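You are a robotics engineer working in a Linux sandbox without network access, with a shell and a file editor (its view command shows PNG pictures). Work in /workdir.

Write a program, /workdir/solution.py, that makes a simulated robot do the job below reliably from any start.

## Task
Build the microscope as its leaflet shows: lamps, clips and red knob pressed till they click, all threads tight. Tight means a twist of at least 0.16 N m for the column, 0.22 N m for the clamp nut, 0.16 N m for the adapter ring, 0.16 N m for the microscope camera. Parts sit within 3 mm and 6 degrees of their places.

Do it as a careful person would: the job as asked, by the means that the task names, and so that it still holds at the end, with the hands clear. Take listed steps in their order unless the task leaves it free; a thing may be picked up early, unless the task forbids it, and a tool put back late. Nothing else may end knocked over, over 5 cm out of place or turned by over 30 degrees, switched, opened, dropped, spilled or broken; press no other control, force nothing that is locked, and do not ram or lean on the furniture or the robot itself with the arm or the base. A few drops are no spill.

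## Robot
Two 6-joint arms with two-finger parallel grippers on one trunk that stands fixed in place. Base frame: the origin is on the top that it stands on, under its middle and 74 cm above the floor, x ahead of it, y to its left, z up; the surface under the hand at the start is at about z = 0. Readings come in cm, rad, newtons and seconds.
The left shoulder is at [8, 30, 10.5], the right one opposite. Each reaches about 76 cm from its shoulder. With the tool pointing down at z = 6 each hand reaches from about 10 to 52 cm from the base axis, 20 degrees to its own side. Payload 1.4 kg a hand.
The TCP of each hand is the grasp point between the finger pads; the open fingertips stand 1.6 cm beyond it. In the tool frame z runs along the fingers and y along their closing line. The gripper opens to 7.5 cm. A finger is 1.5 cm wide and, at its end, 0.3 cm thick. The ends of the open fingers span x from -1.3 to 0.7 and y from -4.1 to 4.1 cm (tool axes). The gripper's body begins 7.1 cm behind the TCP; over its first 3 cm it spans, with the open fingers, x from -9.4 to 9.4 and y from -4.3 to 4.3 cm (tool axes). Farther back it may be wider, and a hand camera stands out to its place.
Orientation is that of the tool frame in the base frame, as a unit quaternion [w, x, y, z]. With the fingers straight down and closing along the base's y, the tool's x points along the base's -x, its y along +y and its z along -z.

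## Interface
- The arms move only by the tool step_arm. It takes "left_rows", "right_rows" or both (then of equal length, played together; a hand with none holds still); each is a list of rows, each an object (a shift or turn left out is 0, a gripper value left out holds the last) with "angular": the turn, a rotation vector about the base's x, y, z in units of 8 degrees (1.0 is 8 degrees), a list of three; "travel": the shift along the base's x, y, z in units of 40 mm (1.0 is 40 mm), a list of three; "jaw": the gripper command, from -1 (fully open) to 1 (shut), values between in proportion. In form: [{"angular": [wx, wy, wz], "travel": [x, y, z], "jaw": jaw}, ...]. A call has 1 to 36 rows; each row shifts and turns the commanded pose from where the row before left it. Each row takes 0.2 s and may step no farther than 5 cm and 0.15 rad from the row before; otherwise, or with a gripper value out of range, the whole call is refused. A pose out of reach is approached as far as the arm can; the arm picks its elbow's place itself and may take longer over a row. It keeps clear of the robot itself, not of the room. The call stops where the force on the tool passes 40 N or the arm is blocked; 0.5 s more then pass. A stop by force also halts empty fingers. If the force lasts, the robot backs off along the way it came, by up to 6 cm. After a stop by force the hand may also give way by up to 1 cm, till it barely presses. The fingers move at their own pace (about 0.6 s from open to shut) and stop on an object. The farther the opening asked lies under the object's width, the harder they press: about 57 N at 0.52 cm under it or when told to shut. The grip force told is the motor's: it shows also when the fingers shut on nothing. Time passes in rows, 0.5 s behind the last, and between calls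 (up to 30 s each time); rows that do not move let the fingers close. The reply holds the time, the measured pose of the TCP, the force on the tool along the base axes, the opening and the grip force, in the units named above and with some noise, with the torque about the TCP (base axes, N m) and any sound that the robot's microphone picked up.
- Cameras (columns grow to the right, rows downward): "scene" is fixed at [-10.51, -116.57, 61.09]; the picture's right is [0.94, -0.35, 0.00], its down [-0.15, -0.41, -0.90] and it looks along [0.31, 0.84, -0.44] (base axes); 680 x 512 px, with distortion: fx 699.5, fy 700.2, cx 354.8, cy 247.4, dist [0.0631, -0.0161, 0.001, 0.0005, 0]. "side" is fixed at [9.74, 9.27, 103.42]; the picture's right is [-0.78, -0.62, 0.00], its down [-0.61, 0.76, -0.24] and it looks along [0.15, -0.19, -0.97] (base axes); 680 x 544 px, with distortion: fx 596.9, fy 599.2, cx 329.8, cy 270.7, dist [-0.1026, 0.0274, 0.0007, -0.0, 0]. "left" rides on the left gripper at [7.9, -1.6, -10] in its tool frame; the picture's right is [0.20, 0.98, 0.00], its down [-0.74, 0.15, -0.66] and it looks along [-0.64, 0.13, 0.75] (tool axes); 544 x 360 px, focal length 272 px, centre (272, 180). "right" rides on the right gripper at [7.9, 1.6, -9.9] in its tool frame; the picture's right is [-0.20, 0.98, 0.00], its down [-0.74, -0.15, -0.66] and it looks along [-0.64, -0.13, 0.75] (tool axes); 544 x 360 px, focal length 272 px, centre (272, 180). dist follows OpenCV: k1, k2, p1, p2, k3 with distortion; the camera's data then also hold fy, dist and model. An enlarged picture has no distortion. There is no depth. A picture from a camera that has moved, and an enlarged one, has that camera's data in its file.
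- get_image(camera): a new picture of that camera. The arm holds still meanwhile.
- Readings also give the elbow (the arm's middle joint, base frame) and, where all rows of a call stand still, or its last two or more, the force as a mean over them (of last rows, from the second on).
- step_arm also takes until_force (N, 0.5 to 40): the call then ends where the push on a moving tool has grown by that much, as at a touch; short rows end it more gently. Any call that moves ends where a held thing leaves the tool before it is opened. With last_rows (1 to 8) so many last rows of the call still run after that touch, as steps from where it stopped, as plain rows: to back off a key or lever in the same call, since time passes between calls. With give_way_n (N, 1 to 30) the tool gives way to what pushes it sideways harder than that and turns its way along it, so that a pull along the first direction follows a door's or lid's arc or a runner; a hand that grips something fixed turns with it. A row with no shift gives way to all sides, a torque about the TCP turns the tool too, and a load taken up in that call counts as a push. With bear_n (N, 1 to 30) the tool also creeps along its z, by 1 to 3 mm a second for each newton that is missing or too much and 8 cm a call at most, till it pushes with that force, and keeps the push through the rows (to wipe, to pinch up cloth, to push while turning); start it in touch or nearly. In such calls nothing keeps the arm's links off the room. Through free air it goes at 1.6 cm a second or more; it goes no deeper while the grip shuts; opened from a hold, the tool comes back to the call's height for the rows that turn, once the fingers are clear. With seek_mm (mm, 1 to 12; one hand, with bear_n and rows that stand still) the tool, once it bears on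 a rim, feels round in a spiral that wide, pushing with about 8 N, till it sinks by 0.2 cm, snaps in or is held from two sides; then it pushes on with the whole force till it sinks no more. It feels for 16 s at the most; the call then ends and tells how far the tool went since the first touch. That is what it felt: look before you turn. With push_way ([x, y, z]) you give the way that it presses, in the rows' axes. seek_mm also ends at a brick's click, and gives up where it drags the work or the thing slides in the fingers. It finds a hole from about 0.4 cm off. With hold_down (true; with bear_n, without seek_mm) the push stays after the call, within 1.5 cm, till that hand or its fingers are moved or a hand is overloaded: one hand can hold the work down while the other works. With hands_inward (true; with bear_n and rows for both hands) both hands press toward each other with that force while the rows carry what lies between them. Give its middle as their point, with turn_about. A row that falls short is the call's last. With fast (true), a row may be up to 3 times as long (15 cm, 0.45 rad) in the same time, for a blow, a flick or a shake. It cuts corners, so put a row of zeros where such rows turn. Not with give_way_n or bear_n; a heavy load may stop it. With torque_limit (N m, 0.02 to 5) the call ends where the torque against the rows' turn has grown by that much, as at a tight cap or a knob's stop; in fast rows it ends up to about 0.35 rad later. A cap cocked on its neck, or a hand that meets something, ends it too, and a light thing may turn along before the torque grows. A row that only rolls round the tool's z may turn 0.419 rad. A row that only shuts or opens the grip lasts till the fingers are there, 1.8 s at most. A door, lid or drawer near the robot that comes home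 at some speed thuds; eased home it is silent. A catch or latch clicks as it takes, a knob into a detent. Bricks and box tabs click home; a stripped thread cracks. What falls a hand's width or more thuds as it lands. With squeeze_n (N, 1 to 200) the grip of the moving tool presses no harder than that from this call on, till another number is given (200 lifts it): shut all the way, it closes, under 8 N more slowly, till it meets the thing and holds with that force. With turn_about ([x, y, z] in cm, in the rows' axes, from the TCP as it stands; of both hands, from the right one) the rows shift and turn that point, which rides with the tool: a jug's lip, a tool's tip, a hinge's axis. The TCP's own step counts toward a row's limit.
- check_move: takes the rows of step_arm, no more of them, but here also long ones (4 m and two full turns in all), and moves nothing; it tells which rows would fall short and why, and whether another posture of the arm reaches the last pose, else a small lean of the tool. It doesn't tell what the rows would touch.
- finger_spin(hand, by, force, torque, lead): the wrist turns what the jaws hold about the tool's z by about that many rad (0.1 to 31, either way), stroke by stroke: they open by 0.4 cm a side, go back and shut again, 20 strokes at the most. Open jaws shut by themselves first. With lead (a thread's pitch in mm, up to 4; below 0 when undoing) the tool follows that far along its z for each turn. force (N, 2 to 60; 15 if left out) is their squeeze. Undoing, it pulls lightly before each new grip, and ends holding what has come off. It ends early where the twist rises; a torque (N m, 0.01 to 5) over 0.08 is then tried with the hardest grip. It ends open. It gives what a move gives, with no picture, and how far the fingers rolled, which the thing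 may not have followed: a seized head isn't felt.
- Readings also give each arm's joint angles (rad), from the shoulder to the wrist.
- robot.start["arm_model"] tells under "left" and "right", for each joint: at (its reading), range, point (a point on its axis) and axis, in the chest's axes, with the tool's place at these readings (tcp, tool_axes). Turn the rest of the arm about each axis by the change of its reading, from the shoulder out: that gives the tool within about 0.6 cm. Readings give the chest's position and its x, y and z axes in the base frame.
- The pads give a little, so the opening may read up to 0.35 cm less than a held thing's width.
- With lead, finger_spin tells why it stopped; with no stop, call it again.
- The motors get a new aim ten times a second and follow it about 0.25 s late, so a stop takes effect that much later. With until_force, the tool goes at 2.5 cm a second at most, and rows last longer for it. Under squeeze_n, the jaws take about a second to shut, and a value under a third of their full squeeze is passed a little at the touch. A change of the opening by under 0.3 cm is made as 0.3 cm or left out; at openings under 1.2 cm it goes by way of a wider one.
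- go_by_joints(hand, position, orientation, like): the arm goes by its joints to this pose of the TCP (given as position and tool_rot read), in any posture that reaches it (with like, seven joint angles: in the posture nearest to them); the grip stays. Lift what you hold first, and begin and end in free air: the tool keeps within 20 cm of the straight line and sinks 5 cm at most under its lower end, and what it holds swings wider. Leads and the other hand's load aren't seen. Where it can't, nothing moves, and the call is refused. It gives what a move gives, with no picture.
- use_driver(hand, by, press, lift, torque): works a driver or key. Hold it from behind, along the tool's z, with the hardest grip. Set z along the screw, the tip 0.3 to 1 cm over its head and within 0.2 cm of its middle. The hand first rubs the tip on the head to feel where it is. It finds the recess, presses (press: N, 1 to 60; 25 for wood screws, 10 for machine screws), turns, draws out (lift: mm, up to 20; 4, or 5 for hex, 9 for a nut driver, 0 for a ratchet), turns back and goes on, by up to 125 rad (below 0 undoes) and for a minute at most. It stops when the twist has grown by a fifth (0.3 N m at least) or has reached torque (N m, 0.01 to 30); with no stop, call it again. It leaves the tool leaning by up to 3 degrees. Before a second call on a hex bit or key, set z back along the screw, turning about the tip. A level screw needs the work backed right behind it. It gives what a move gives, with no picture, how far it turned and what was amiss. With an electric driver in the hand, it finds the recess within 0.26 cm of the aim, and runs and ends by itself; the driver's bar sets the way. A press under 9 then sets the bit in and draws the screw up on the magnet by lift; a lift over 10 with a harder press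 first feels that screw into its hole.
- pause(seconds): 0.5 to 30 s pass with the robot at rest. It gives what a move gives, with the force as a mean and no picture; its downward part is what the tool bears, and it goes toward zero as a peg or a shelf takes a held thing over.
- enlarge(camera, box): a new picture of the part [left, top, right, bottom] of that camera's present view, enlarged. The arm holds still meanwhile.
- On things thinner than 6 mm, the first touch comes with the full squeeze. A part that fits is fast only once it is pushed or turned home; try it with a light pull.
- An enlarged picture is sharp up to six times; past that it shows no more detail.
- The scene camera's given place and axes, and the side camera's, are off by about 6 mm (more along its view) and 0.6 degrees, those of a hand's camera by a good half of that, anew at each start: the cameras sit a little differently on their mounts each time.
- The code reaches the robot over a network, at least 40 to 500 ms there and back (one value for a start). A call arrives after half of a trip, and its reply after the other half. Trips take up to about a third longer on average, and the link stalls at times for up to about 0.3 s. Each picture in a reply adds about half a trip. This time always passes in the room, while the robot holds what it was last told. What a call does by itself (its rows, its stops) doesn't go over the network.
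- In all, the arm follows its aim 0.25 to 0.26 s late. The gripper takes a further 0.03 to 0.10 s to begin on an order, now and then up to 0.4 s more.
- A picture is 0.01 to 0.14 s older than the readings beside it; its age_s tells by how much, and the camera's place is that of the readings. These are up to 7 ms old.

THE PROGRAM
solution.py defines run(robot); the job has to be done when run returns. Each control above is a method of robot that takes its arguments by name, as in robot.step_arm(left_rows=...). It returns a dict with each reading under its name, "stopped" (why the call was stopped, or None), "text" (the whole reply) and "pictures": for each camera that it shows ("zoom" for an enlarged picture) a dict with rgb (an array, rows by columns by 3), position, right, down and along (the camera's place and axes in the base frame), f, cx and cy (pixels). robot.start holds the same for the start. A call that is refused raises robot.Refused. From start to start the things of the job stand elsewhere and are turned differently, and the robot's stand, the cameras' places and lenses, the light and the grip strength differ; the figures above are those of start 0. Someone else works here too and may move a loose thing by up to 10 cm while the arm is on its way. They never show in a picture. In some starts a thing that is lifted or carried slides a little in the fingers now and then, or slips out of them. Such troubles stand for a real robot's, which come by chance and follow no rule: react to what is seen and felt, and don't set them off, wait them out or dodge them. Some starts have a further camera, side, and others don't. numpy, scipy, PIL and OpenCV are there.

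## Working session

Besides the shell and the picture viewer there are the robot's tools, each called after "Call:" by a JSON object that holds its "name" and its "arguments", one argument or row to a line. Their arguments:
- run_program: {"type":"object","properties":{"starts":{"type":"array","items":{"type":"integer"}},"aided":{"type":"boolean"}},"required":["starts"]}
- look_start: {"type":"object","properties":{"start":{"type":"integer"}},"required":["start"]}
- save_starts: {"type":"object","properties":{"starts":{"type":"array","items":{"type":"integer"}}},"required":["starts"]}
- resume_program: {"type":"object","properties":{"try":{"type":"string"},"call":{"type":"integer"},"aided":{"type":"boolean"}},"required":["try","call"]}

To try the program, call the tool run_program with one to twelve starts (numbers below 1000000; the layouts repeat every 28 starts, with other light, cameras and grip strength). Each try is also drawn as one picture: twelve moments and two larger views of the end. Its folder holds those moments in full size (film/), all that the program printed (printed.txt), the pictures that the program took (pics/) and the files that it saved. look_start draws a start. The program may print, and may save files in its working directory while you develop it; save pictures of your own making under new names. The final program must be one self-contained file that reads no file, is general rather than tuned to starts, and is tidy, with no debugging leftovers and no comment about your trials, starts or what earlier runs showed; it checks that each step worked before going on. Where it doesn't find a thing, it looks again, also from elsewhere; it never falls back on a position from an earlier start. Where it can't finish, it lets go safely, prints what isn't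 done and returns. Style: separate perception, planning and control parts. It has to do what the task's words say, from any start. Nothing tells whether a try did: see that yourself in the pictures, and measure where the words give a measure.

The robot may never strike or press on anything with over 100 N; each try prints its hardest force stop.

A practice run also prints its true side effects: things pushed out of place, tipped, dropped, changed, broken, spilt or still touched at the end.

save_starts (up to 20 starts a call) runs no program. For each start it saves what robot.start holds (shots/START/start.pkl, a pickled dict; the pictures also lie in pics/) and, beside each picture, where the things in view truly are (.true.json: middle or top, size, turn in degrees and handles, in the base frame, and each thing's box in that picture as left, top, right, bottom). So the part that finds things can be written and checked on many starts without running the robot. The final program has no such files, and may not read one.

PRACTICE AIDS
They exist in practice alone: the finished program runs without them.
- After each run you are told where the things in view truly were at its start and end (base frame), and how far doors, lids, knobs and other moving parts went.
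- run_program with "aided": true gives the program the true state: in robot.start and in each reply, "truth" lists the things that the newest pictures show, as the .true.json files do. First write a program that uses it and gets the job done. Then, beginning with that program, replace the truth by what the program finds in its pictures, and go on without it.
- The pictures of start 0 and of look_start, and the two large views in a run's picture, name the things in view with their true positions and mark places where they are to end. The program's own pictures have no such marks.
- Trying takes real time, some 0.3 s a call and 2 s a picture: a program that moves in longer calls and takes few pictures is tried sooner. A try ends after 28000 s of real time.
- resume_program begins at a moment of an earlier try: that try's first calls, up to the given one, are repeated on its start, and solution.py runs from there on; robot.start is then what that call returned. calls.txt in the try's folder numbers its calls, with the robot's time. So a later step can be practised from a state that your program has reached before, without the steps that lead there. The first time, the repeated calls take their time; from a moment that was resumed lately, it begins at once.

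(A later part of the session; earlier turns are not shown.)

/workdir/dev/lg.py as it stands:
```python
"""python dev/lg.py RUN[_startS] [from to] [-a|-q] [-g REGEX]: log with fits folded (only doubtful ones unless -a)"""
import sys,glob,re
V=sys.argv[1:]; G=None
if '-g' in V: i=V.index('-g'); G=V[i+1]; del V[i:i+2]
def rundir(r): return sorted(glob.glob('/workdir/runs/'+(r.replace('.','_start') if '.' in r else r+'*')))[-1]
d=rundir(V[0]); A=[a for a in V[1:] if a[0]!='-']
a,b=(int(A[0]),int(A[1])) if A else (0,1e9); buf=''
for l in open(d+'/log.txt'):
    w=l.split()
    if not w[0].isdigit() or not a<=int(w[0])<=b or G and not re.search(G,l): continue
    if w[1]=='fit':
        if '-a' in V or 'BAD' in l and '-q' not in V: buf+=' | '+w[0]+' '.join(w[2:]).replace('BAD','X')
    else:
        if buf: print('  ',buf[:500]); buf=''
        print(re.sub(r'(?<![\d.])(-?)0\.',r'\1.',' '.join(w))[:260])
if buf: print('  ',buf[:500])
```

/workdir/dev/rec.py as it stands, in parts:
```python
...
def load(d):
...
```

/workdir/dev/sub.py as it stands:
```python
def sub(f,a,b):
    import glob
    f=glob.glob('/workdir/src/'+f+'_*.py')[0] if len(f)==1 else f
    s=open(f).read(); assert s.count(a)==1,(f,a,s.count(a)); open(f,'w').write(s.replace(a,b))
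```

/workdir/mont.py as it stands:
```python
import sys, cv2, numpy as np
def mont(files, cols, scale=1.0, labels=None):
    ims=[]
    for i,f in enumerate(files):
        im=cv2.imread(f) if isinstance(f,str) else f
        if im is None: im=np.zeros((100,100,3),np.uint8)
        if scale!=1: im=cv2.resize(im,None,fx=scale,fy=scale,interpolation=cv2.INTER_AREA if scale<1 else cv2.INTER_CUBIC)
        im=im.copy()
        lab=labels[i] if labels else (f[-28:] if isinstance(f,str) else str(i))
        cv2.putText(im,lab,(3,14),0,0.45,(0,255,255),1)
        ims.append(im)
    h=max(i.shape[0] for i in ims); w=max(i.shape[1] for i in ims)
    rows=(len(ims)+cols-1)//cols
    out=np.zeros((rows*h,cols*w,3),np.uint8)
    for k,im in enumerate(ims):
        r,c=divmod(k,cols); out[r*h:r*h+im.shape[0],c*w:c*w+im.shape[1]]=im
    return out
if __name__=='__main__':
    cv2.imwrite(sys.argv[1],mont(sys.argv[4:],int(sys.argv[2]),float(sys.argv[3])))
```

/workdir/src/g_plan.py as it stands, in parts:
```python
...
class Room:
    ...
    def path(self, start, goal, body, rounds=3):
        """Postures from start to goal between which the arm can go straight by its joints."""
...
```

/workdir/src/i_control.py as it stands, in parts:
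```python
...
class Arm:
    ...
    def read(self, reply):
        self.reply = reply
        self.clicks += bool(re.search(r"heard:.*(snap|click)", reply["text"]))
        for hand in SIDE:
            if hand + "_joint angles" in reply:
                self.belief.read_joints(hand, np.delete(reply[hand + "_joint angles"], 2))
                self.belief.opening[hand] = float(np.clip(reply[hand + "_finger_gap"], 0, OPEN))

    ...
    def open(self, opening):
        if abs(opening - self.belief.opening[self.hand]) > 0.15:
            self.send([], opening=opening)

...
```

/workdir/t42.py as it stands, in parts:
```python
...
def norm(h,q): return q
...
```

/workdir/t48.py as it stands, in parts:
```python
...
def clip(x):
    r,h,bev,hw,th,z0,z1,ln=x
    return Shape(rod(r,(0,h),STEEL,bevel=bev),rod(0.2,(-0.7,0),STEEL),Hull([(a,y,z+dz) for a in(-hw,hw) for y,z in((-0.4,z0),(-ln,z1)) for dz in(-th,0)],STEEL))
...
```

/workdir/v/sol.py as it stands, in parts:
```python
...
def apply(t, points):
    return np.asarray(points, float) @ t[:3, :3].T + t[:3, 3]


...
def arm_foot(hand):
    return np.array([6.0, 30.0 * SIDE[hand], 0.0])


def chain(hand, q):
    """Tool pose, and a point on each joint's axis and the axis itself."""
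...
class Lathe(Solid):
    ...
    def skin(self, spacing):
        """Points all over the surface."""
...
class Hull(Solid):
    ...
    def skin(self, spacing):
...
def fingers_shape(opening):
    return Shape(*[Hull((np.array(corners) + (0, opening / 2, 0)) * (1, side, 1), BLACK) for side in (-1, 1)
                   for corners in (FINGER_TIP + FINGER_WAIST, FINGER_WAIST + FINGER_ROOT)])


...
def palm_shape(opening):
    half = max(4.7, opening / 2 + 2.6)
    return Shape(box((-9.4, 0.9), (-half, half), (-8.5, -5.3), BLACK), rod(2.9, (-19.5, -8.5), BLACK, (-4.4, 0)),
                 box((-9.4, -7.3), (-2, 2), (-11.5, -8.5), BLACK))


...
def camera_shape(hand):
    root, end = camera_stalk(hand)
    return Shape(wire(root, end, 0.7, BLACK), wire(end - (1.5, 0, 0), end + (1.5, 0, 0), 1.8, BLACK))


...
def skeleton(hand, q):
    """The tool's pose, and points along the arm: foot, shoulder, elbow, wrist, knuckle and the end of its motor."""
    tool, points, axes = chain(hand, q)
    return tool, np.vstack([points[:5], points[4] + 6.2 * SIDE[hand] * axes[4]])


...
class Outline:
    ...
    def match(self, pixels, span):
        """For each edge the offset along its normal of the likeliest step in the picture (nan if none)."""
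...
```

```bash
cd /workdir && python dev/lg.py 054.52 0 200 | cut -c1-170 | head -120
```

```text
6 sighting base 6 .75 .75 .88 [29. -7.98]
6 found base [ 27.32 -6.43 -. -.02 -.03 -96.51]
7 sighting lamp bracket 7 .38 .33 .68 [35.22 8.58]
8 sighting collar 8 .38 .65 .99 [14.58 10.11]
8 found collar [14.55 10.12 -. -.01 -.01 -.19]
11 sighting screen bracket 11 .48 .61 .82 [42.8 25.27]
11 found screen bracket [ 42.91 25.22 -. .03 .02 -95.43]
12 sighting lens 12 .54 .53 .77 [30.25 22.88]
13 sighting camera 13 .76 .79 .93 [15.5 16.45]
13 found camera [ 15.57 16.42 -. .01 .01 -77.88]
14 sighting knob 14 .84 .88 .95 [34.35 16.7 ]
14 found knob [34.37 16.68 -. .01 .01 -.1 ]
15 sighting spacer 15 .79 .69 .97 [29.38 16.6 ]
15 found spacer [29.42 16.58 -. .01 -.05 .09]
16 sighting nut 16 .31 .40 .53 [35.11 8.77]
17 sighting adapter 17 .36 .24 .41 [35. 8.74]
20 sighting lamp bracket 20 .51 .56 .77 [35.42 8.43]
21 sighting nut 21 .48 .34 .44 [35.27 8.44]
22 sighting adapter 22 .42 .22 .50 [14.12 28.22]
25 sighting lamp bracket 25 .46 .47 .91 [35.41 8.31]
26 sighting nut 26 .76 .66 .78 [42.53 32.68]
26 found nut [42.55 32.69 . .01 -.02 .13]
27 sighting adapter 27 .62 .55 .77 [14.07 28.36]
30 sighting focus arm 30 .59 .55 .80 [ 34.95 -22. ]
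31 sighting ring light 31 .53 .62 .82 [ 43.85 -24.86]
31 found ring light [ 43.84 -24.91 -. . .02 .01]
32 sighting adapter 32 .33 .11 .18 [ 36.54 -25.78]
35 sighting focus arm 35 .84 .81 .90 [ 35.74 -21.67]
35 found focus arm [ 35.77 -21.66 -. -.04 .01 -88.01]
36 sighting adapter 36 .31 .23 .36 [35.73 9.02]
    | 38r spacer 12 1.00/0.1 X
39 sighting tray 39 .68 .65 .82 [ 25.84 -36.74]
39 found tray [ 25.79 -36.75 . .03 -.11 -93.37]
    | 39r spacer 12 1.00/0.2 X | 42r monitor 171 0.52/2.6 X | 42r plate 17 0.94/0.4 X | 42r washer 40 0.42/0.4 X
42 looking for lamp bracket [29.73 8.45 .56]
    | 44l screen bracket 288 0.68/1.5 X | 44l ring light 26 0.54/0.1 X | 44l plate 17 0.75/0.2 X
45 sighting lamp bracket 45 .66 .55 .81 [35.48 8.93]
46 sighting lens 46 .34 .40 .85 [30.69 23.04]
47 sighting adapter 47 .31 .20 .32 [35.47 8.85]
47 looking for lamp bracket [29.79 8.9 .43]
    | 48l focus arm 24 0.88/0.2 X | 48l ring light 26 0.65/0.1 X | 48l plate 17 0.66/0.3 X
49 sighting lamp bracket 49 .63 .57 .81 [35.45 8.85]
50 sighting adapter 50 .34 .34 .52 [36.05 23.7 ]
50 looking for lamp bracket [22 24 0]
    | 52l nut 47 0.23/0.3 X
53 sighting lens 53 .59 .66 .91 [30.77 23.04]
53 found lens [30.75 23.02 -. .04 -. -. ]
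53 looking for lamp bracket [38 24 0]
    | 55l nut 61 0.58/2.2 X
55 looking for lamp bracket [22 8 0]
    | 57l spacer 90 0.62/1.2 X
58 sighting lamp bracket 58 .57 .60 .81 [35.51 8.87]
59 sighting adapter 59 .39 .24 .36 [35.55 8.79]
59 looking for lamp bracket [38 8 0]
    | 61l tray 59 0.61/1.1 X | 61l ring light 20 0.65/0.2 X | 61l plate 33 0.69/0.7 X
62 sighting lamp bracket 62 .65 .56 .82 [35.53 8.88]
62 looking for lamp bracket [22 -8 0]
64 looking for lamp bracket [38 -8 0]
66 looking for lamp bracket [ 22 -24 0]
    | 68r column 67 0.66/0.8 X
68 looking for lamp bracket [ 38 -24 0]
    | 70r column 107 0.57/0.9 X | 70r monitor 23 0.30/1.8 X | 70r clip 2 23 0.83/0.4 X
70 looking for lamp bracket [ 22 -40 0]
    | 72r column 54 0.69/1.1 X | 72r washer 14 0.00/0.0 X
72 looking for lamp bracket [ 38 -40 0]
74 looking for lamp bracket [22 24 0]
    | 76l lens 230 0.68/2.5 X
77 sighting lamp bracket 77 .64 .60 .83 [35.52 8.91]
77 found lamp bracket [ 35.53 8.92 -. .03 .08 -89.92]
77 looking for adapter [14.07 28.36 1.17]
    | 79l nut 30 0.16/0.3 X
80 sighting adapter 80 .59 .51 .68 [14.01 28.57]
80 looking for adapter [14.01 28.56 1.18]
    | 81l nut 31 0.12/0.3 X
82 sighting adapter 82 .63 .48 .64 [14. 28.56]
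82 looking for adapter [22 24 0]
84 looking for adapter [38 24 0]
    | 86l nut 62 0.50/1.8 X
86 looking for adapter [22 8 0]
    | 88l lamp bracket 263 0.58/1.7 X
88 looking for adapter [38 8 0]
    | 90l screen bracket 264 0.63/1.0 X | 90l ring light 53 0.66/0.4 X
90 looking for adapter [22 -8 0]
    | 93r lens 14 1.00/0.1 X
93 looking for adapter [38 -8 0]
95 looking for adapter [ 22 -24 0]
    | 97r tray 241 0.39/1.5 X | 97r nut 31 0.40/0.3 X | 97r collar 61 0.26/0.4 X
97 looking for adapter [ 38 -24 0]
    | 99r column 115 0.65/0.8 X
99 looking for adapter [ 22 -40 0]
    | 101r column 41 0.49/0.3 X | 101r lamp 2 18 0.89/0.3 X
101 looking for adapter [ 38 -40 0]
    | 103r base 300 0.73/6.1 X | 103r screen bracket 77 0.13/0.9 X | 103r lamp bracket 49 0.18/0.4 X | 103r ring light 32 0.38/0.2 X
104 sighting adapter 104 .33 .13 .20 [ 53.33 -21.59]
104 looking for adapter [22 24 0]
106 looking for adapter [38 24 0]
    | 108l lens 203 0.34/1.4 X | 108l nut 29 0.45/0.4 X
108 looking for adapter [22 8 0]
    | 110l tray 59 0.53/1.8 X | 110l monitor 21 0.57/0.2 X | 110l lamp 1 20 0.94/0.2 X | 110l plate 18 1.00/0.4 X
111 sighting adapter 111 .32 .08 .13 [ 21.52 -21.55]
111 looking for adapter [38 8 0]
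    | 113l tray 76 0.70/0.6 X
113 looking for adapter [22 -8 0]
115 looking for adapter [38 -8 0]
    | 117r screen bracket 16 0.99/0.7 X
117 looking for adapter [ 22 -24 0]
    | 119r ring light 22 0.95/0.1 X | 119r clip 1 15 0.98/0.4 X
119 looking for adapter [ 38 -24 0]
121 looking for adapter [ 22 -40 0]
    | 123r ring light 55 0.31/0.3 X
123 looking for adapter [ 38 -40 0]
125 looking for adapter [22 24 0]
    | 127l knob 41 0.61/0.2 X
127 looking for adapter [38 24 0]
    | 129l nut 55 0.27/1.0 X
129 looking for adapter [22 8 0]
    | 131l ring light 16 0.69/0.0 X
131 looking for adapter [38 8 0]
    | 133l lamp bracket 249 0.58/1.7 X | 133l ring light 19 0.84/0.2 X
133 looking for adapter [22 -8 0]
```

```bash
cd /workdir && cat dev/ov.py | head -60; ls runs/054_start52 | head -30; ls runs/054_start52/im | head; python - <<'E'
import json,glob
import os
print(os.listdir('shots')[:60])
E
```

```text
"""python dev/ov.py RUN n n n : pictures with fit overlays -> v/a.png"""
import sys,glob; sys.path[:0]=['/workdir/dev','/workdir']
from rec import *
from mont import mont
d=sorted(glob.glob('/workdir/runs/'+(sys.argv[1].replace('.','_start') if '.' in sys.argv[1] else sys.argv[1]+'*')))[-1]; L=load(d); n0=int(open(d+'/log.txt').readline().split()[0]) if 0 else 0
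import os
if os.path.exists(d+'/n0'): n0=int(open(d+'/n0').read())
if os.path.exists('/workdir/v/a.png'): os.remove('/workdir/v/a.png')
P=sorted(e[0] for e in L if e[1] in('get_image','enlarge')); used=[]
ims=[]; labs=[]; plain='-p' in sys.argv
for n in [int(a)-n0 for a in sys.argv[2:] if a[0]!='-']:
    n=min([k for k in P if k not in used],key=lambda k:abs(k-n-.1)); used.append(n)
    im=cv2.imread(glob.glob(f'{d}/im/{n:04d}_*')[0]); im=(255*(im/255.)**.85).astype(np.uint8)
    for e in L:
        if e[1]=='note' and e[2].get('n')==n and not plain:
            for p,ok in zip(e[2]['px'],e[2]['ok']): cv2.circle(im,tuple((p*16).round().astype(int).tolist()),10,(0,255,0) if ok else (255,0,255),-1,cv2.LINE_AA,4)
    ims.append(im); labs.append(str(n+n0))
cv2.imwrite('/workdir/v/a.png',mont(ims,min(3,len(ims)) if len(ims)!=4 else 2,1 if len(ims)<3 else .8,labs))
calls.txt
film
film.png
im
log.txt
pics
printed.txt
rec.pkl
solution.py
state_crash.pkl
state_trouble146.pkl
state_trouble237.pkl
state_trouble329.pkl
state_trouble421.pkl
0000_left.jpg
0000_right.jpg
0000_scene.jpg
0000_side.jpg
0005_left.jpg
0006_zoom.jpg
0007_zoom.jpg
0008_zoom.jpg
0010_left.jpg
0011_zoom.jpg
['3', '39', '23', '33', '8', '42', '5', '17', '35', '26', '27', '46', '21', '9', '2', '11', '25', '13', '6', '14', '19', '29', '30', '24', '36', '41', '7', '0', '31', '44', '22', '20', '10', '18', '15', '43', '32', '47', '45', '37', '12', '16', '4', '40', '38', '1', '28', '34']
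```

```bash
cd /workdir && python dev/ov.py 054.52 26 27 79 80 82 45 -p
```

```text
(no output)
```

View /workdir/v/a.png

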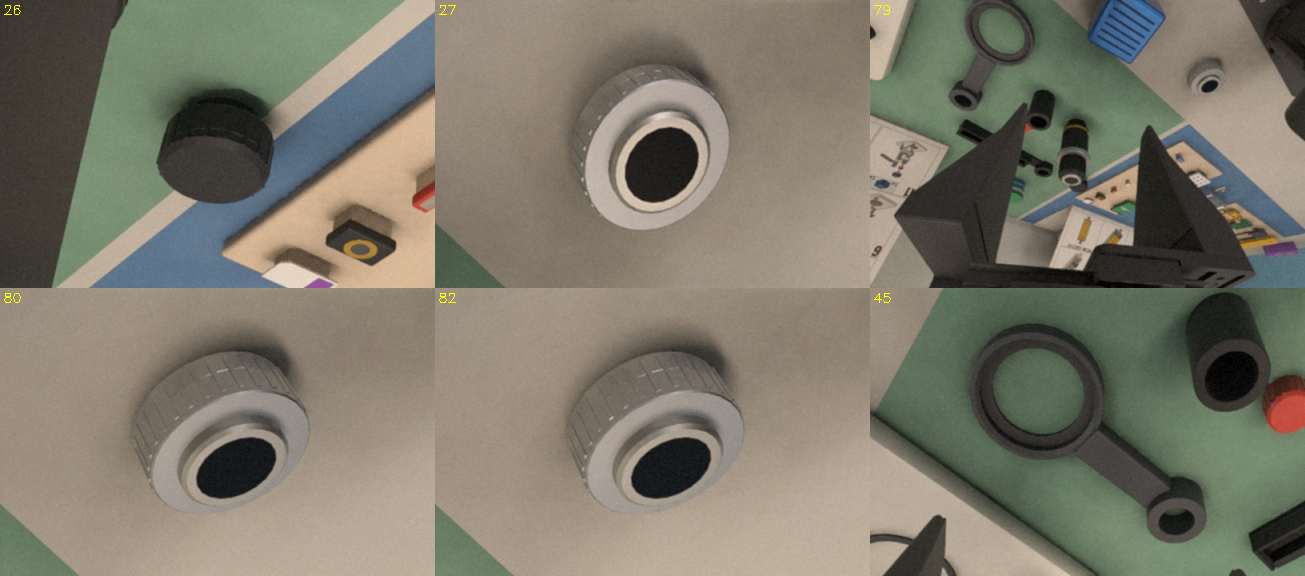

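```bash
cd /workdir && cat > t63.py <<'E'
import glob,re,numpy as np,collections
T=collections.defaultdict(list);F=collections.defaultdict(list)
for d in sorted(glob.glob('runs/04[6-9]_start*')+glob.glob('runs/05*_start*')):
    try: L=open(d+'/log.txt').read().splitlines()
    except: continue
    S=[];found=[]
    for l in L:
        m=re.match(r'(\d+) sighting (.*?) (\d+) (\S+) (\S+) (\S+) \[\s*(\S+)\s+(\S+)\s*\]',l)
        if m:
            f=lambda s: float(s) if s not in('.','-.') else 0.
            S.append((int(m[1]),m[2],f(m[4]),f(m[5]),f(m[6]),np.array([f(m[7]),f(m[8])])))
        m=re.match(r'(\d+) found (.*?) \[\s*(\S+)\s+(\S+)',l)
        if m: found.append((int(m[1]),m[2],np.array([float(m[3]),float(m[4])])))
    for n,name,a,b,sh,xy in S:
        later=[p for k,nm,p in found if nm==name and k>=n]
        if not later: continue
        (T if np.linalg.norm(later[0]-xy)<2.5 else F)[name].append((b,a,sh,d[5:],n))
for name in T:
    t=np.array([x[0] for x in T[name]]); f=sorted(F[name],reverse=True)
    print(f'{name:15s} true n={len(t)} pct5,25,50={np.percentile(t,[5,25,50]).round(2)}  false n={len(f)} top={[ (x[0],x[2],x[3],x[4]) for x in f[:3]]}')
E
python t63.py; head -3 runs/054_start52/log.txt
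```

```text
base            true n=35 pct5,25,50=[0.69 0.74 0.76]  false n=1 top=[(0.32, 0.39, '046_start13', 6)]
camera          true n=36 pct5,25,50=[0.52 0.76 0.8 ]  false n=2 top=[(0.16, 0.22, '054_start38', 7), (0.09, 0.16, '053_start25', 34)]
lamp bracket    true n=69 pct5,25,50=[0.32 0.47 0.62]  false n=2 top=[(0.44, 0.8, '053_start23', 447), (0.3, 0.64, '053_start23', 454)]
screen bracket  true n=54 pct5,25,50=[0.42 0.52 0.68]  false n=4 top=[(0.56, 0.71, '046_start18', 9), (0.34, 0.46, '046_start22', 25), (0.1, 0.18, '054_start38', 31)]
lens            true n=55 pct5,25,50=[0.38 0.48 0.64]  false n=0 top=[]
collar          true n=34 pct5,25,50=[0.64 0.8  0.84]  false n=1 top=[(0.21, 0.34, '054_start38', 8)]
knob            true n=35 pct5,25,50=[0.7  0.8  0.84]  false n=0 top=[]
spacer          true n=40 pct5,25,50=[0.52 0.65 0.72]  false n=9 top=[(0.3, 0.39, '046_start13', 21), (0.3, 0.38, '053_start47', 6), (0.28, 0.42, '046_start13', 27)]
adapter         true n=121 pct5,25,50=[0.41 0.51 0.56]  false n=48 top=[(0.31, 0.43, '046_start20', 9), (0.3, 0.42, '054_start83', 8), (0.29, 0.44, '053_start47', 7)]
focus arm       true n=50 pct5,25,50=[0.39 0.59 0.65]  false n=0 top=[]
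nut             true n=43 pct5,25,50=[0.47 0.63 0.72]  false n=50 top=[(0.43, 0.55, '053_start24', 16), (0.41, 0.55, '053_start24', 30), (0.41, 0.53, '054_start33', 13)]
tray            true n=51 pct5,25,50=[0.26 0.38 0.62]  false n=4 top=[(0.39, 0.48, '046_start12', 27), (0.37, 0.46, '053_start54', 30), (0.24, 0.31, '053_start30', 31)]
ring light      true n=47 pct5,25,50=[0.5  0.62 0.71]  false n=19 top=[(0.48, 0.6, '054_start35', 30), (0.3, 0.42, '046_start18', 474), (0.21, 0.37, '053_start23', 9)]
clip 1          true n=1 pct5,25,50=[0.58 0.58 0.58]  false n=29 top=[(0.41, 0.51, '046_start14', 236), (0.41, 0.66, '046_start14', 308), (0.4, 0.6, '046_start14', 252)]
6 sighting base 6 0.75 0.75 0.88 [29.   -7.98]
6 found base [ 27.32  -6.43  -0.    -0.02  -0.03 -96.51]
7 sighting lamp bracket 7 0.38 0.33 0.68 [35.22  8.58]
```

```bash
cd /workdir && python dev/lg.py 054.83 395 540 -q | cut -c1-150 | head -90
```

```text
397 turn 28.80 .06 [.8 1.6 1.4] .00 .16 1.90
398 turn 28.80 .08 [ 2.2 -.8 2. ] .00 .14 1.90
399 turn 28.80 .07 [ 4.7 1.2 -.4] .00 .13 1.90
400 turn 28.80 .00 [ 1.9 -1.8 2.1] .00 .12 1.90
401 turn 28.80 .06 [ 1.1 -2.1 .7] .00 .11 1.90
404 turn 28.80 .01 [3. 1.2 1.6] .00 .08 1.92
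405 turn 28.80 .00 [.8 .4 2.1] .00 .07 1.92
406 turn 28.80 .08 [2.3 . 1.5] .00 .06 1.92
407 turn 28.80 .04 [ 3.8 -1.1 .2] .00 .05 1.92
408 turn 28.80 -.03 [ 1.6 -1. 1. ] .00 .04 1.94
411 turn 28.80 .04 [1.3 1. 3. ] .00 .00 1.90
412 turn 28.80 .06 [1.5 1.8 1.5] .00 .00 1.90
413 turn 28.80 .08 [ 2. -.1 2.5] .00 .00 1.90
414 turn 28.80 .06 [ .2 -2.9 .4] .00 .00 1.90
415 turn 28.80 .16 [ 1.6 -2.2 1.4] .00 .00 1.92
418 turn 28.80 .38 [5.2 .1 3.6] .00 -.02 1.92
421 turn 25.00 .09 [ . -1. .3] .00 -.02 1.94
424 turn 28.80 .32 [.8 .2 1.9] .00 -.03 1.92
427 turn 25.00 .11 [ 1. -.3 .5] .00 -.03 1.94
430 turn 28.80 .21 [-.8 .2 .8] .00 -.04 1.92
431 turn 28.80 .34 [ 2.8 -.9 2. ] .00 -.04 1.94
434 turn 25.00 .08 [ .9 -.6 .8] .00 -.03 1.94
437 turn 28.80 .39 [1.7 .7 1.6] .00 -.04 1.90
440 turn 25.00 .16 [ 2.3 -.9 2. ] .00 -.03 1.94
443 turn 28.80 .24 [2.3 .4 .8] .00 -.04 1.92
444 turn 28.80 .33 [3.7 . 1.9] .00 -.04 1.94
447 turn 25.00 .10 [ 1.2 -.8 .6] .00 -.04 1.94
450 turn 28.80 .15 [1. 1.2 .5] .00 -.04 1.92
451 turn 28.80 .24 [2.1 .3 1.6] .00 -.04 1.94
454 turn 25.00 .14 [ 2.4 -.3 -.8] .00 -.04 1.92
457 turn 28.80 .44 [5.1 1.1 2.8] .00 -.04 1.92
460 turn 25.00 .09 [ 1.9 -1.4 .2] .00 -.03 1.92
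463 turn 28.80 .28 [2.2 .9 1.1] .00 -.04 1.90
466 turn 25.00 .07 [ 2.3 -.4 -.6] .00 -.03 1.92
466 TROUBLE the column doesn't get tight
466 SAVED trouble466 wall 910 cpu 115
470 TURN column right 56.00 144.00 10
478 turn 28.80 .39 [ 3.7 -.3 4.2] .00 -.04 1.92
481 turn 25.00 .16 [ 2.1 -1.9 .8] .00 -.04 1.92
484 turn 28.80 .24 [1.9 .7 1.9] .00 -.04 1.92
485 turn 28.80 .25 [3. 1.4 1.4] .00 -.04 1.94
488 turn 25.00 .08 [ 3.3 .1 -.1] .00 -.04 1.94
491 turn 28.80 .21 [2. 1.2 .6] .00 -.04 1.92
492 turn 28.80 .24 [1.2 .1 1.9] .00 -.04 1.94
495 turn 25.00 .09 [ .3 -.7 .4] .00 -.04 1.94
498 turn 28.80 .24 [1.8 .1 2.5] .00 -.05 1.92
501 turn 25.00 .17 [ 1.2 -.5 1.7] .00 -.04 1.94
504 turn 28.80 .26 [1.7 .6 .8] .00 -.04 1.92
507 turn 25.00 .08 [ 2.5 .6 -.1] .00 -.04 1.92
510 turn 28.80 .36 [3.2 .2 1.3] .00 -.04 1.92
513 turn 25.00 .10 [ 2.9 .3 -.2] .00 -.04 1.94
516 turn 28.80 .29 [ 1.1 -1.1 2.3] .00 -.04 1.92
519 turn 25.00 .07 [ 1.7 -.9 .5] .00 -.04 1.94
522 turn 28.80 .34 [4. .5 1.5] .00 -.05 1.92
525 turn 25.00 .10 [ 3. -.3 .8] .00 -.05 1.92
525 TROUBLE the column doesn't get tight
525 SAVED trouble525 wall 1007 cpu 121
529 TURN column right 56.00 144.00 10
537 turn 28.80 .23 [1.5 .1 1.5] .00 -.05 1.92
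538 turn 28.80 .25 [ 2.8 -.3 1.5] .00 -.05 1.94
```

```bash
cd /workdir && cat > t64.py <<'E'
import glob,re,numpy as np,sys
for part in ('column','nut'):
  for d in sorted(glob.glob('runs/05[3-9]_start*')):
    L=open(d+'/log.txt').read().splitlines(); cur=None; seqs=[]
    for l in L:
        m=re.match(r'\d+ TURN (\S+) (\S+) (\S+) (\S+)',l)
        if m: cur=[m[1],m[2][0],m[3],m[4],[]]; seqs.append(cur)
        m=re.match(r'\d+ turn (\S+) (\S+) ',l)
        if m and cur: cur[4].append((float(m[1]),float(m[2]) if m[2]!='None' else -9))
    for s in [s for s in seqs if s[0]==part][:1]:
        t=np.array([x[1] for x in s[4]]); i=next((i for i,x in enumerate(t) if x>.2),len(t))
        print(part,d[5:8],d[14:],s[1],s[2][:2],s[3][:3],'free %.2f±%.2f'%(t[:i].mean(),t[:i].std()),' '.join(('*' if abs(a-25)<.01 else '')+('%.2f'%x)[1:] for a,x in s[4][max(0,i-1):i+9]))
E
python t64.py
```

```text
column 053 23 r 35 144 free 0.05±0.03 0.00 .30 *.33 .22 .23 .28 *.40
column 053 24 r 42 144 free 0.03±0.04 .05 .24 *.34 .19 .35 *.39
column 053 25 r 28 138 free 0.02±0.03 0.01 .34 *.46
column 053 28 r 63 144 free 0.04±0.06 .08 .22 .02 .02 .06 .18 .04 .22 .25 *.25
column 053 29 r 35 138 free 0.04±0.03 .06 .36 *.32 .37 *.29
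column 053 30 r 35 138 free 0.01±0.03 .05 .47 *.28 .33 *.32
column 053 42 r 56 144 free 0.03±0.03 .11 .21 .05 .21 .32 *.16 .06 .23 .23 .18
column 053 43 r 42 144 free 0.03±0.04 .01 .34 *.39
column 053 44 r 63 144 free 0.05±0.04 .10 .23 .10 .23 .33 *.27 .23 .09 .20 .22
column 053 47 r 63 144 free 0.03±0.04 .11 .22 .15 .20 .27 *.33 .52 *.34
column 053 54 r 49 144 free 0.01±0.02 0.01 .25 *.26 .27 *.24
column 053 55 r 56 144 free 0.05±0.05 .14 .23 .19 .17 .12 .30 *.33 .16 .27 *.41
column 054 31 r 42 144 free 0.04±0.03 .04 .22 .36 *.34 .40 *.45
column 054 32 r 56 144 free 0.04±0.03 .08 .21 .26 *.30 .28 *.34
column 054 33 r 56 144 free 0.04±0.06 .20 .38 *.27 .26 *.38
column 054 34 r 56 144 free 0.05±0.04 .08 .22 .27 *.29 .38 *.28
column 054 35 r 63 144 free 0.07±0.06 .11 .37 *.33 .10 .12 .27 *.45
column 054 36 r 56 144 free 0.03±0.05 .20 .27 *.19 .26 *.24 .31 *.21
column 054 37 r 49 144 free 0.03±0.05 .12 .34 *.29 .22 .22 .36 *.25
column 054 38 r 56 144 free 0.03±0.03 .06 .28 *.51
column 054 39 r 56 144 free 0.04±0.04 .13 .23 .19 .18 .33 *.20 .19 .17 .32 *.22
column 054 83 r 56 144 free 0.04±0.04 .16 .38 *.09 .32 *.11 .21 .34 *.08 .39 *.16
nut 053 23 l 56 114 free 0.07±0.05 .18 .83 *.51
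nut 053 24 l 56 114 free 0.03±0.04 .13 .33 *.34 .22 .79 *.65
nut 053 28 l 63 90. free 0.06±0.04 .13 .21 .51 *.31 .29 *.50
nut 053 29 l 63 108 free 0.08±0.05 .18 .46 *.40 .33 *.34
nut 053 30 l 56 90. free 0.06±0.04 .14 .21 .10 .08 .07 .11 .11 .15 .30 *.51
nut 053 42 l 56 96. free 0.07±0.04 .13 .23 .69 *.79
nut 053 43 l 56 90. free 0.06±0.05 .18 .44 *.43
nut 053 44 l 63 90. free 0.08±0.05 .16 .64 *.51
nut 053 47 l 56 90. free 0.06±0.05 .19 .52 *.49
nut 053 54 l 56 90. free 0.07±0.04 .18 .28 *.11 .35 *.54
nut 053 55 l 56 102 free 0.07±0.03 .15 .28 *.21 .16 .66 *.83
nut 054 31 l 56 108 free 0.08±0.05 .14 .37 *.75
nut 054 32 l 63 90. free 0.06±0.04 .17 .36 *.25 .30 *.77
nut 054 33 l 56 108 free 0.07±0.05 .14 .52 *.62
nut 054 34 l 56 90. free 0.09±0.04 .13 .32 *.53
nut 054 35 l 63 96. free 0.04±0.03 0.00 .21 0.03 .02 .12 .04 .06 .13 .10 .08
nut 054 36 l 56 72. free 0.08±0.05 .14 .22 .18 .44 *.63
nut 054 37 l 56 114 free 0.07±0.05 .11 .48 *.50
nut 054 38 l 56 78. free 0.08±0.05 .19 .25 *.58
nut 054 39 l 56 102 free 0.07±0.03 .09 .26 *.42 .39 *.56
```

```bash
cd /workdir && python - <<'E'
import sys; sys.path.insert(0,'dev')
from sub import sub
sub('l',"if max(twist - 0.2, np.mean(self.twists[-4:]) - friction - 0.06) > self.thread.tight:","if max(twist - 0.2, np.mean(sorted(self.twists[-10:])[-4:]) - friction - 0.06) > self.thread.tight:")
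E
cat t62.py; grep -n "MAST" src/*.py; sed -n 1,192p src/a_geometry.py | grep -n "def \|^[A-Z]" ; grep -n "def camera_shape" -A14 src/c_kit.py; grep -n "def link_things" -A14 src/c_kit.py; grep -n "def palm_shape" -A10 src/c_kit.py; grep -n "def skeleton" -A12 src/*.py
```

```text
import sys,pickle,glob; sys.path[:0]=['dev','src']
from m_build import *
from rec import load
out=[]
for d in sorted(glob.glob('runs/046_*')+glob.glob('runs/05[0-4]_*')):
    try: R=list(load(d))
    except Exception as e: continue
    for n,name,kw,r in R:
        if name=='step_arm':
            for h in SIDE:
                if h+'_rows' in kw:
                    m=re.search(r"out of reach.*?row (\d+): (.*?); short by ([\d.]+) cm",r['text'])
                    out.append((d[5:],n,h,np.delete(r[h+'_joint angles'],2),r[h+'_finger_gap'],m[2] if m else '',np.delete(r[OTHER[h]+'_joint angles'],2) if OTHER[h]+'_joint angles' in r else None))
pickle.dump(out,open('v/moves.pkl','wb'))
for o in out:
    if o[5] and 'at its end' not in o[5]: print(o[0],o[1],o[2],o[3],chain(o[2],o[3])[0][:3,3].round(1),o[5][19:])
src/c_kit.py:157:MAST = Shape(rod(5.0, (0, 8), BLACK), rod(2.8, (8, 60), BLACK))
src/f_find.py:141:        return [*belief.hand_things(hand), *own_arm, *belief.arm_things(OTHER[hand]), (MAST, np.eye(4))]
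src/g_plan.py:25:    others = Shape(box((13, 60), (37, 62), (0, 3.5), BLACK), box((50.5, 60), (14, 37), (0, 5), BLACK), *MAST.solids,
16:EX, EY, EZ = np.eye(3)
17:DEG = np.pi / 180
20:def unit(v):
25:def rot(v):
30:def rotvec(m):
34:def pose(position=(0, 0, 0), turn=None):
42:def upright(x, y, z=0.0, yaw=0.0):
46:def inv(t):
50:def apply(t, points):
54:def shifted(t, by):
58:def turned(t, turn, about):
64:def twist(x):
69:def untwist(t):
73:def carry(t):
79:def frame_along(a, b):
86:def blend(a, b, s):
91:def gap(a, b):
96:def yaw_of(t):
100:def tilt_of(t):
104:def wrap(a, period=2 * np.pi):
108:def tool_turn(heading, lean=0.0, roll=0.0):
117:SIDE = {"left": 1.0, "right": -1.0}
118:OTHER = {"left": "right", "right": "left"}
119:JOINT_LOW = np.array([-2.583, -1.536, 0.035, -1.536, 0.035, -2.059])
120:JOINT_HIGH = np.array([3.019, 2.059, 3.054, 1.536, 3.107, 2.059])
121:SHOULDER_OUT, SHOULDER_UP, UPPER_ARM, WRIST_LINK = 2.0, 10.5, 26.4, 7.4
122:FOREARM, FOREARM_BEND = np.hypot(24.5, 6.0), np.arctan2(6.0, 24.5)
123:TCP_FROM_WRIST = np.array([4.4, 0.0, 16.63])
126:def arm_foot(hand):
130:def chain(hand, q):
136:    def along(angle):
151:def joints_for(hand, tool):
172:def joint_room(q):
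179:def gravity_torques(hand, q):
189:def weight_torques(hand, q):
178:def camera_shape(hand):
179-    root, end = camera_stalk(hand)
180-    return Shape(wire(root, end, 0.7, BLACK), wire(end - (1.5, 0, 0), end + (1.5, 0, 0), 1.8, BLACK))
181-
182-
183-@lru_cache(8)
184-def link_shape(length):
185-    return Shape(rod(LINK_RADIUS, (-3, length + 3), BLACK))
186-
187-
188-def skeleton(hand, q):
189-    """The tool's pose, and points along the arm: foot, shoulder, elbow, wrist, knuckle and the end of its motor."""
190-    tool, points, axes = chain(hand, q)
191-    return tool, np.vstack([points[:5], points[4] + 6.2 * SIDE[hand] * axes[4]])
192-
194:def link_things(hand, q):
195-    """The links of an arm as (shape, place) pairs."""
196-    points = skeleton(hand, q)[1]
197-    return [(link_shape(round(np.linalg.norm(b - a))), frame_along(a, b)) for a, b in zip(points, points[1:])]
171:def palm_shape(opening):
172-    half = max(4.7, opening / 2 + 2.6)
173-    return Shape(box((-9.4, 0.9), (-half, half), (-8.5, -5.3), BLACK), rod(2.9, (-19.5, -8.5), BLACK, (-4.4, 0)),
174-                 box((-9.4, -7.3), (-2, 2), (-11.5, -8.5), BLACK))
175-
176-
177-@lru_cache(2)
178-def camera_shape(hand):
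179-    root, end = camera_stalk(hand)
180-    return Shape(wire(root, end, 0.7, BLACK), wire(end - (1.5, 0, 0), end + (1.5, 0, 0), 1.8, BLACK))
181-
src/c_kit.py:188:def skeleton(hand, q):
src/c_kit.py-189-    """The tool's pose, and points along the arm: foot, shoulder, elbow, wrist, knuckle and the end of its motor."""
src/c_kit.py-190-    tool, points, axes = chain(hand, q)
src/c_kit.py-191-    return tool, np.vstack([points[:5], points[4] + 6.2 * SIDE[hand] * axes[4]])
src/c_kit.py-192-
src/c_kit.py-193-
src/c_kit.py-194-def link_things(hand, q):
src/c_kit.py-195-    """The links of an arm as (shape, place) pairs."""
src/c_kit.py-196-    points = skeleton(hand, q)[1]
src/c_kit.py-197-    return [(link_shape(round(np.linalg.norm(b - a))), frame_along(a, b)) for a, b in zip(points, points[1:])]
```

```bash
cd /workdir && cat > t65.py <<'E'
import sys,pickle,glob; sys.path[:0]=['dev','src']
from m_build import *
np.set_printoptions(suppress=True,linewidth=200)
out=pickle.load(open('v/moves.pkl','rb'))
def parts(h,q,g):
    tool=chain(h,q)[0]
    return dict(f=apply(tool,fingers_shape(round(float(np.clip(g,0,7.5)),0)).skin(1.0)),p=apply(tool,palm_shape(OPEN).skin(1.3)),c=apply(tool,camera_shape(h).skin(1.0)))
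def dists(h,q,g):
    P=parts(h,q,g); o=arm_foot(OTHER[h]); r={}
    for k,p in P.items():
        r['foot_'+k]=np.linalg.norm(np.maximum(np.abs(p-o)-(3.2,8.1,5.7),0),axis=1).min()
        r['sh_'+k]=np.linalg.norm(p-o-10.1*EZ,axis=1).min()
        r['mast_'+k]=np.hypot(p[:,0],p[:,1]).min()
    J=skeleton(h,q)[1]; L=np.vstack([np.linspace(a,b,6) for a,b in zip(J[1:],J[2:])])
    r['mast_l']=np.hypot(L[:,0],L[:,1]).min(); r['foot_l']=np.linalg.norm(np.maximum(np.abs(L-o)-(3.2,8.1,5.7),0),axis=1).min()
    return r
print(arm_foot('left'))
ok=[]
for o in out:
    t=chain(o[2],o[3])[0]
    if t[0,3]<22 and SIDE[o[2]]*t[1,3]<8:
        r=dists(o[2],o[3],o[4])
        if 'body' in o[5]: print('REF',o[0],o[1],o[2],t[:3,3].round(1),' '.join(f'{k}={v:.1f}' for k,v in r.items()))
        elif not o[5]: ok.append((o,r))
for k in ok[0][1]:
    s=sorted(ok,key=lambda e:e[1][k])[:6]
    print(k,[(round(r[k],1),o[0][:3]+'.'+o[0][9:],o[1]) for o,r in s])
E
python t65.py
```

```text
[ 6. 30.  0.]
REF 053_start55 803 right [18.8 29.2  5.1] foot_f=3.7 sh_f=6.3 mast_f=30.2 foot_p=2.7 sh_p=4.0 mast_p=22.5 foot_c=1.2 sh_c=9.3 mast_c=18.6 mast_l=9.8 foot_l=14.9
REF 054_start39 870 right [12.7 19.4  7.1] foot_f=2.0 sh_f=10.3 mast_f=16.4 foot_p=8.4 sh_p=10.7 mast_p=14.5 foot_c=15.3 sh_c=20.1 mast_c=13.2 mast_l=11.6 foot_l=20.1
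REF 054_start39 879 right [12.8 19.2  6.6] foot_f=2.1 sh_f=11.3 mast_f=15.5 foot_p=8.8 sh_p=13.8 mast_p=13.3 foot_c=15.4 sh_c=22.4 mast_c=13.2 mast_l=13.3 foot_l=20.6
REF 054_start39 888 right [12.8 18.9  6.3] foot_f=2.3 sh_f=11.6 mast_f=15.2 foot_p=8.9 sh_p=14.3 mast_p=13.0 foot_c=15.6 sh_c=22.9 mast_c=13.2 mast_l=13.6 foot_l=20.7
REF 054_start39 896 right [12.7 19.5  7.4] foot_f=2.0 sh_f=10.2 mast_f=16.6 foot_p=8.6 sh_p=10.8 mast_p=14.6 foot_c=15.4 sh_c=20.1 mast_c=13.2 mast_l=11.7 foot_l=20.4
foot_f [(np.float64(2.0), '053.23', 921), (np.float64(2.0), '054.39', 872), (np.float64(2.1), '054.39', 881), (np.float64(2.1), '054.36', 931), (np.float64(2.1), '054.36', 930), (np.float64(2.2), '054.34', 899)]
sh_f [(np.float64(5.3), '053.55', 790), (np.float64(5.4), '053.55', 785), (np.float64(5.9), '053.55', 791), (np.float64(6.0), '053.24', 805), (np.float64(6.2), '053.24', 799), (np.float64(6.2), '053.24', 824)]
mast_f [(np.float64(6.6), '053.42', 374), (np.float64(6.7), '053.42', 371), (np.float64(6.9), '053.42', 376), (np.float64(6.9), '054.35', 383), (np.float64(6.9), '054.37', 340), (np.float64(6.9), '054.35', 385)]
foot_p [(np.float64(0.9), '054.34', 901), (np.float64(0.9), '054.34', 899), (np.float64(0.9), '054.34', 900), (np.float64(0.9), '054.34', 898), (np.float64(1.0), '054.34', 897), (np.float64(1.9), '053.30', 916)]
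sh_p [(np.float64(3.9), '053.55', 790), (np.float64(4.0), '053.55', 785), (np.float64(4.3), '053.55', 791), (np.float64(4.7), '053.55', 800), (np.float64(4.9), '053.24', 813), (np.float64(5.1), '053.24', 805)]
mast_p [(np.float64(5.1), '054.37', 340), (np.float64(5.1), '054.37', 341), (np.float64(5.1), '053.42', 374), (np.float64(5.1), '054.37', 335), (np.float64(5.2), '054.37', 338), (np.float64(5.2), '054.37', 344)]
foot_c [(np.float64(2.9), '053.30', 919), (np.float64(3.0), '053.30', 916), (np.float64(3.0), '053.30', 917), (np.float64(3.0), '053.30', 918), (np.float64(3.1), '053.55', 790), (np.float64(3.3), '053.55', 785)]
sh_c [(np.float64(11.1), '053.55', 790), (np.float64(11.2), '053.55', 785), (np.float64(11.4), '053.30', 919), (np.float64(11.4), '053.30', 916), (np.float64(11.4), '053.30', 918), (np.float64(11.5), '053.24', 813)]
mast_c [(np.float64(4.7), '054.38', 904), (np.float64(4.8), '054.38', 906), (np.float64(4.8), '054.38', 907), (np.float64(4.8), '054.38', 908), (np.float64(4.8), '054.38', 905), (np.float64(4.9), '054.38', 902)]
mast_l [(np.float64(6.9), '054.33', 397), (np.float64(7.0), '054.33', 395), (np.float64(7.0), '054.33', 399), (np.float64(7.0), '054.33', 398), (np.float64(7.4), '054.33', 392), (np.float64(8.3), '046.20', 1165)]
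foot_l [(np.float64(7.8), '054.33', 397), (np.float64(7.8), '054.33', 398), (np.float64(8.8), '054.33', 395), (np.float64(9.0), '054.33', 399), (np.float64(9.7), '054.33', 392), (np.float64(14.4), '053.30', 918)]
```

```bash
cd /workdir && grep -l "left the\|slid\|slipped" runs/0[45]*/calls.txt | head -3; python - <<'E'
import sys,glob,re; sys.path[:0]=['dev','src']
from rec import load
import numpy as np
for d in sorted(glob.glob('runs/04[6-9]_*')+glob.glob('runs/05*_*')):
    try: R=list(load(d))
    except Exception as e: continue
    prev=None
    for n,name,kw,r in R:
        if name=='step_arm':
            if r.get('stopped') and 'blocked' not in r['stopped'] or 'thud' in r['text']:
                h='left' if 'left_rows' in kw else 'right'
                print(d[5:],n,h,len(kw[h+'_rows']),r['stopped'],np.round(r[h+'_position'],1), 'from',None if prev is None else np.round(prev[h+'_position'],1) if h+'_position' in prev else None, re.findall(r'heard:.*',r['text']))
            prev=r
E
```

```text
046_start13 441 right 14 stopped in row 8 (right hand): the held thing left the tool; the commanded pose is now the measured one [38.4  3.7 17.3] from [36.9  7.4  3.4] []
046_start18 367 right 17 stopped in row 5 (right hand): the held thing left the tool; the commanded pose is now the measured one [36.6 10.2 13.6] from [35.2  9.6  3.8] []
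046_start18 467 right 16 stopped in row 9 (right hand): the held thing left the tool; the commanded pose is now the measured one [ 34.4 -14.5  21.3] from [ 43.5 -20.8   4.1] ['heard: thud']
046_start20 594 right 4 stopped in row 4 (right hand): the held thing left the tool; the commanded pose is now the measured one [ 35.2 -21.8   4. ] from [ 35.2 -21.9   2. ] []
053_start23 440 left 15 stopped in row 5 (left hand): the held thing left the tool; the commanded pose is now the measured one [38.3  7.1 13.1] from [35.5  7.6  3.2] []
053_start30 922 right 16 stopped in row 6 (right hand): the held thing left the tool; the commanded pose is now the measured one [27.1 19.4 14.2] from [18.4 28.1  4.4] []
054_start38 476 right 12 stopped in row 5 (right hand): the held thing left the tool; the commanded pose is now the measured one [ 37.8 -17.8  19.1] from [ 30.5 -23.6   5.8] ['heard: thud']
054_start38 876 left 20 stopped in row 18 (left hand): the held thing left the tool; the commanded pose is now the measured one [34.2 -6.6 24.6] from [35.8 -8.7 23.1] []
054_start53 285 right 5 stopped in row 5 (right hand): the held thing left the tool; the commanded pose is now the measured one [ 39.2 -43.8   6.8] from [ 39.2 -43.7   4.4] []
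```

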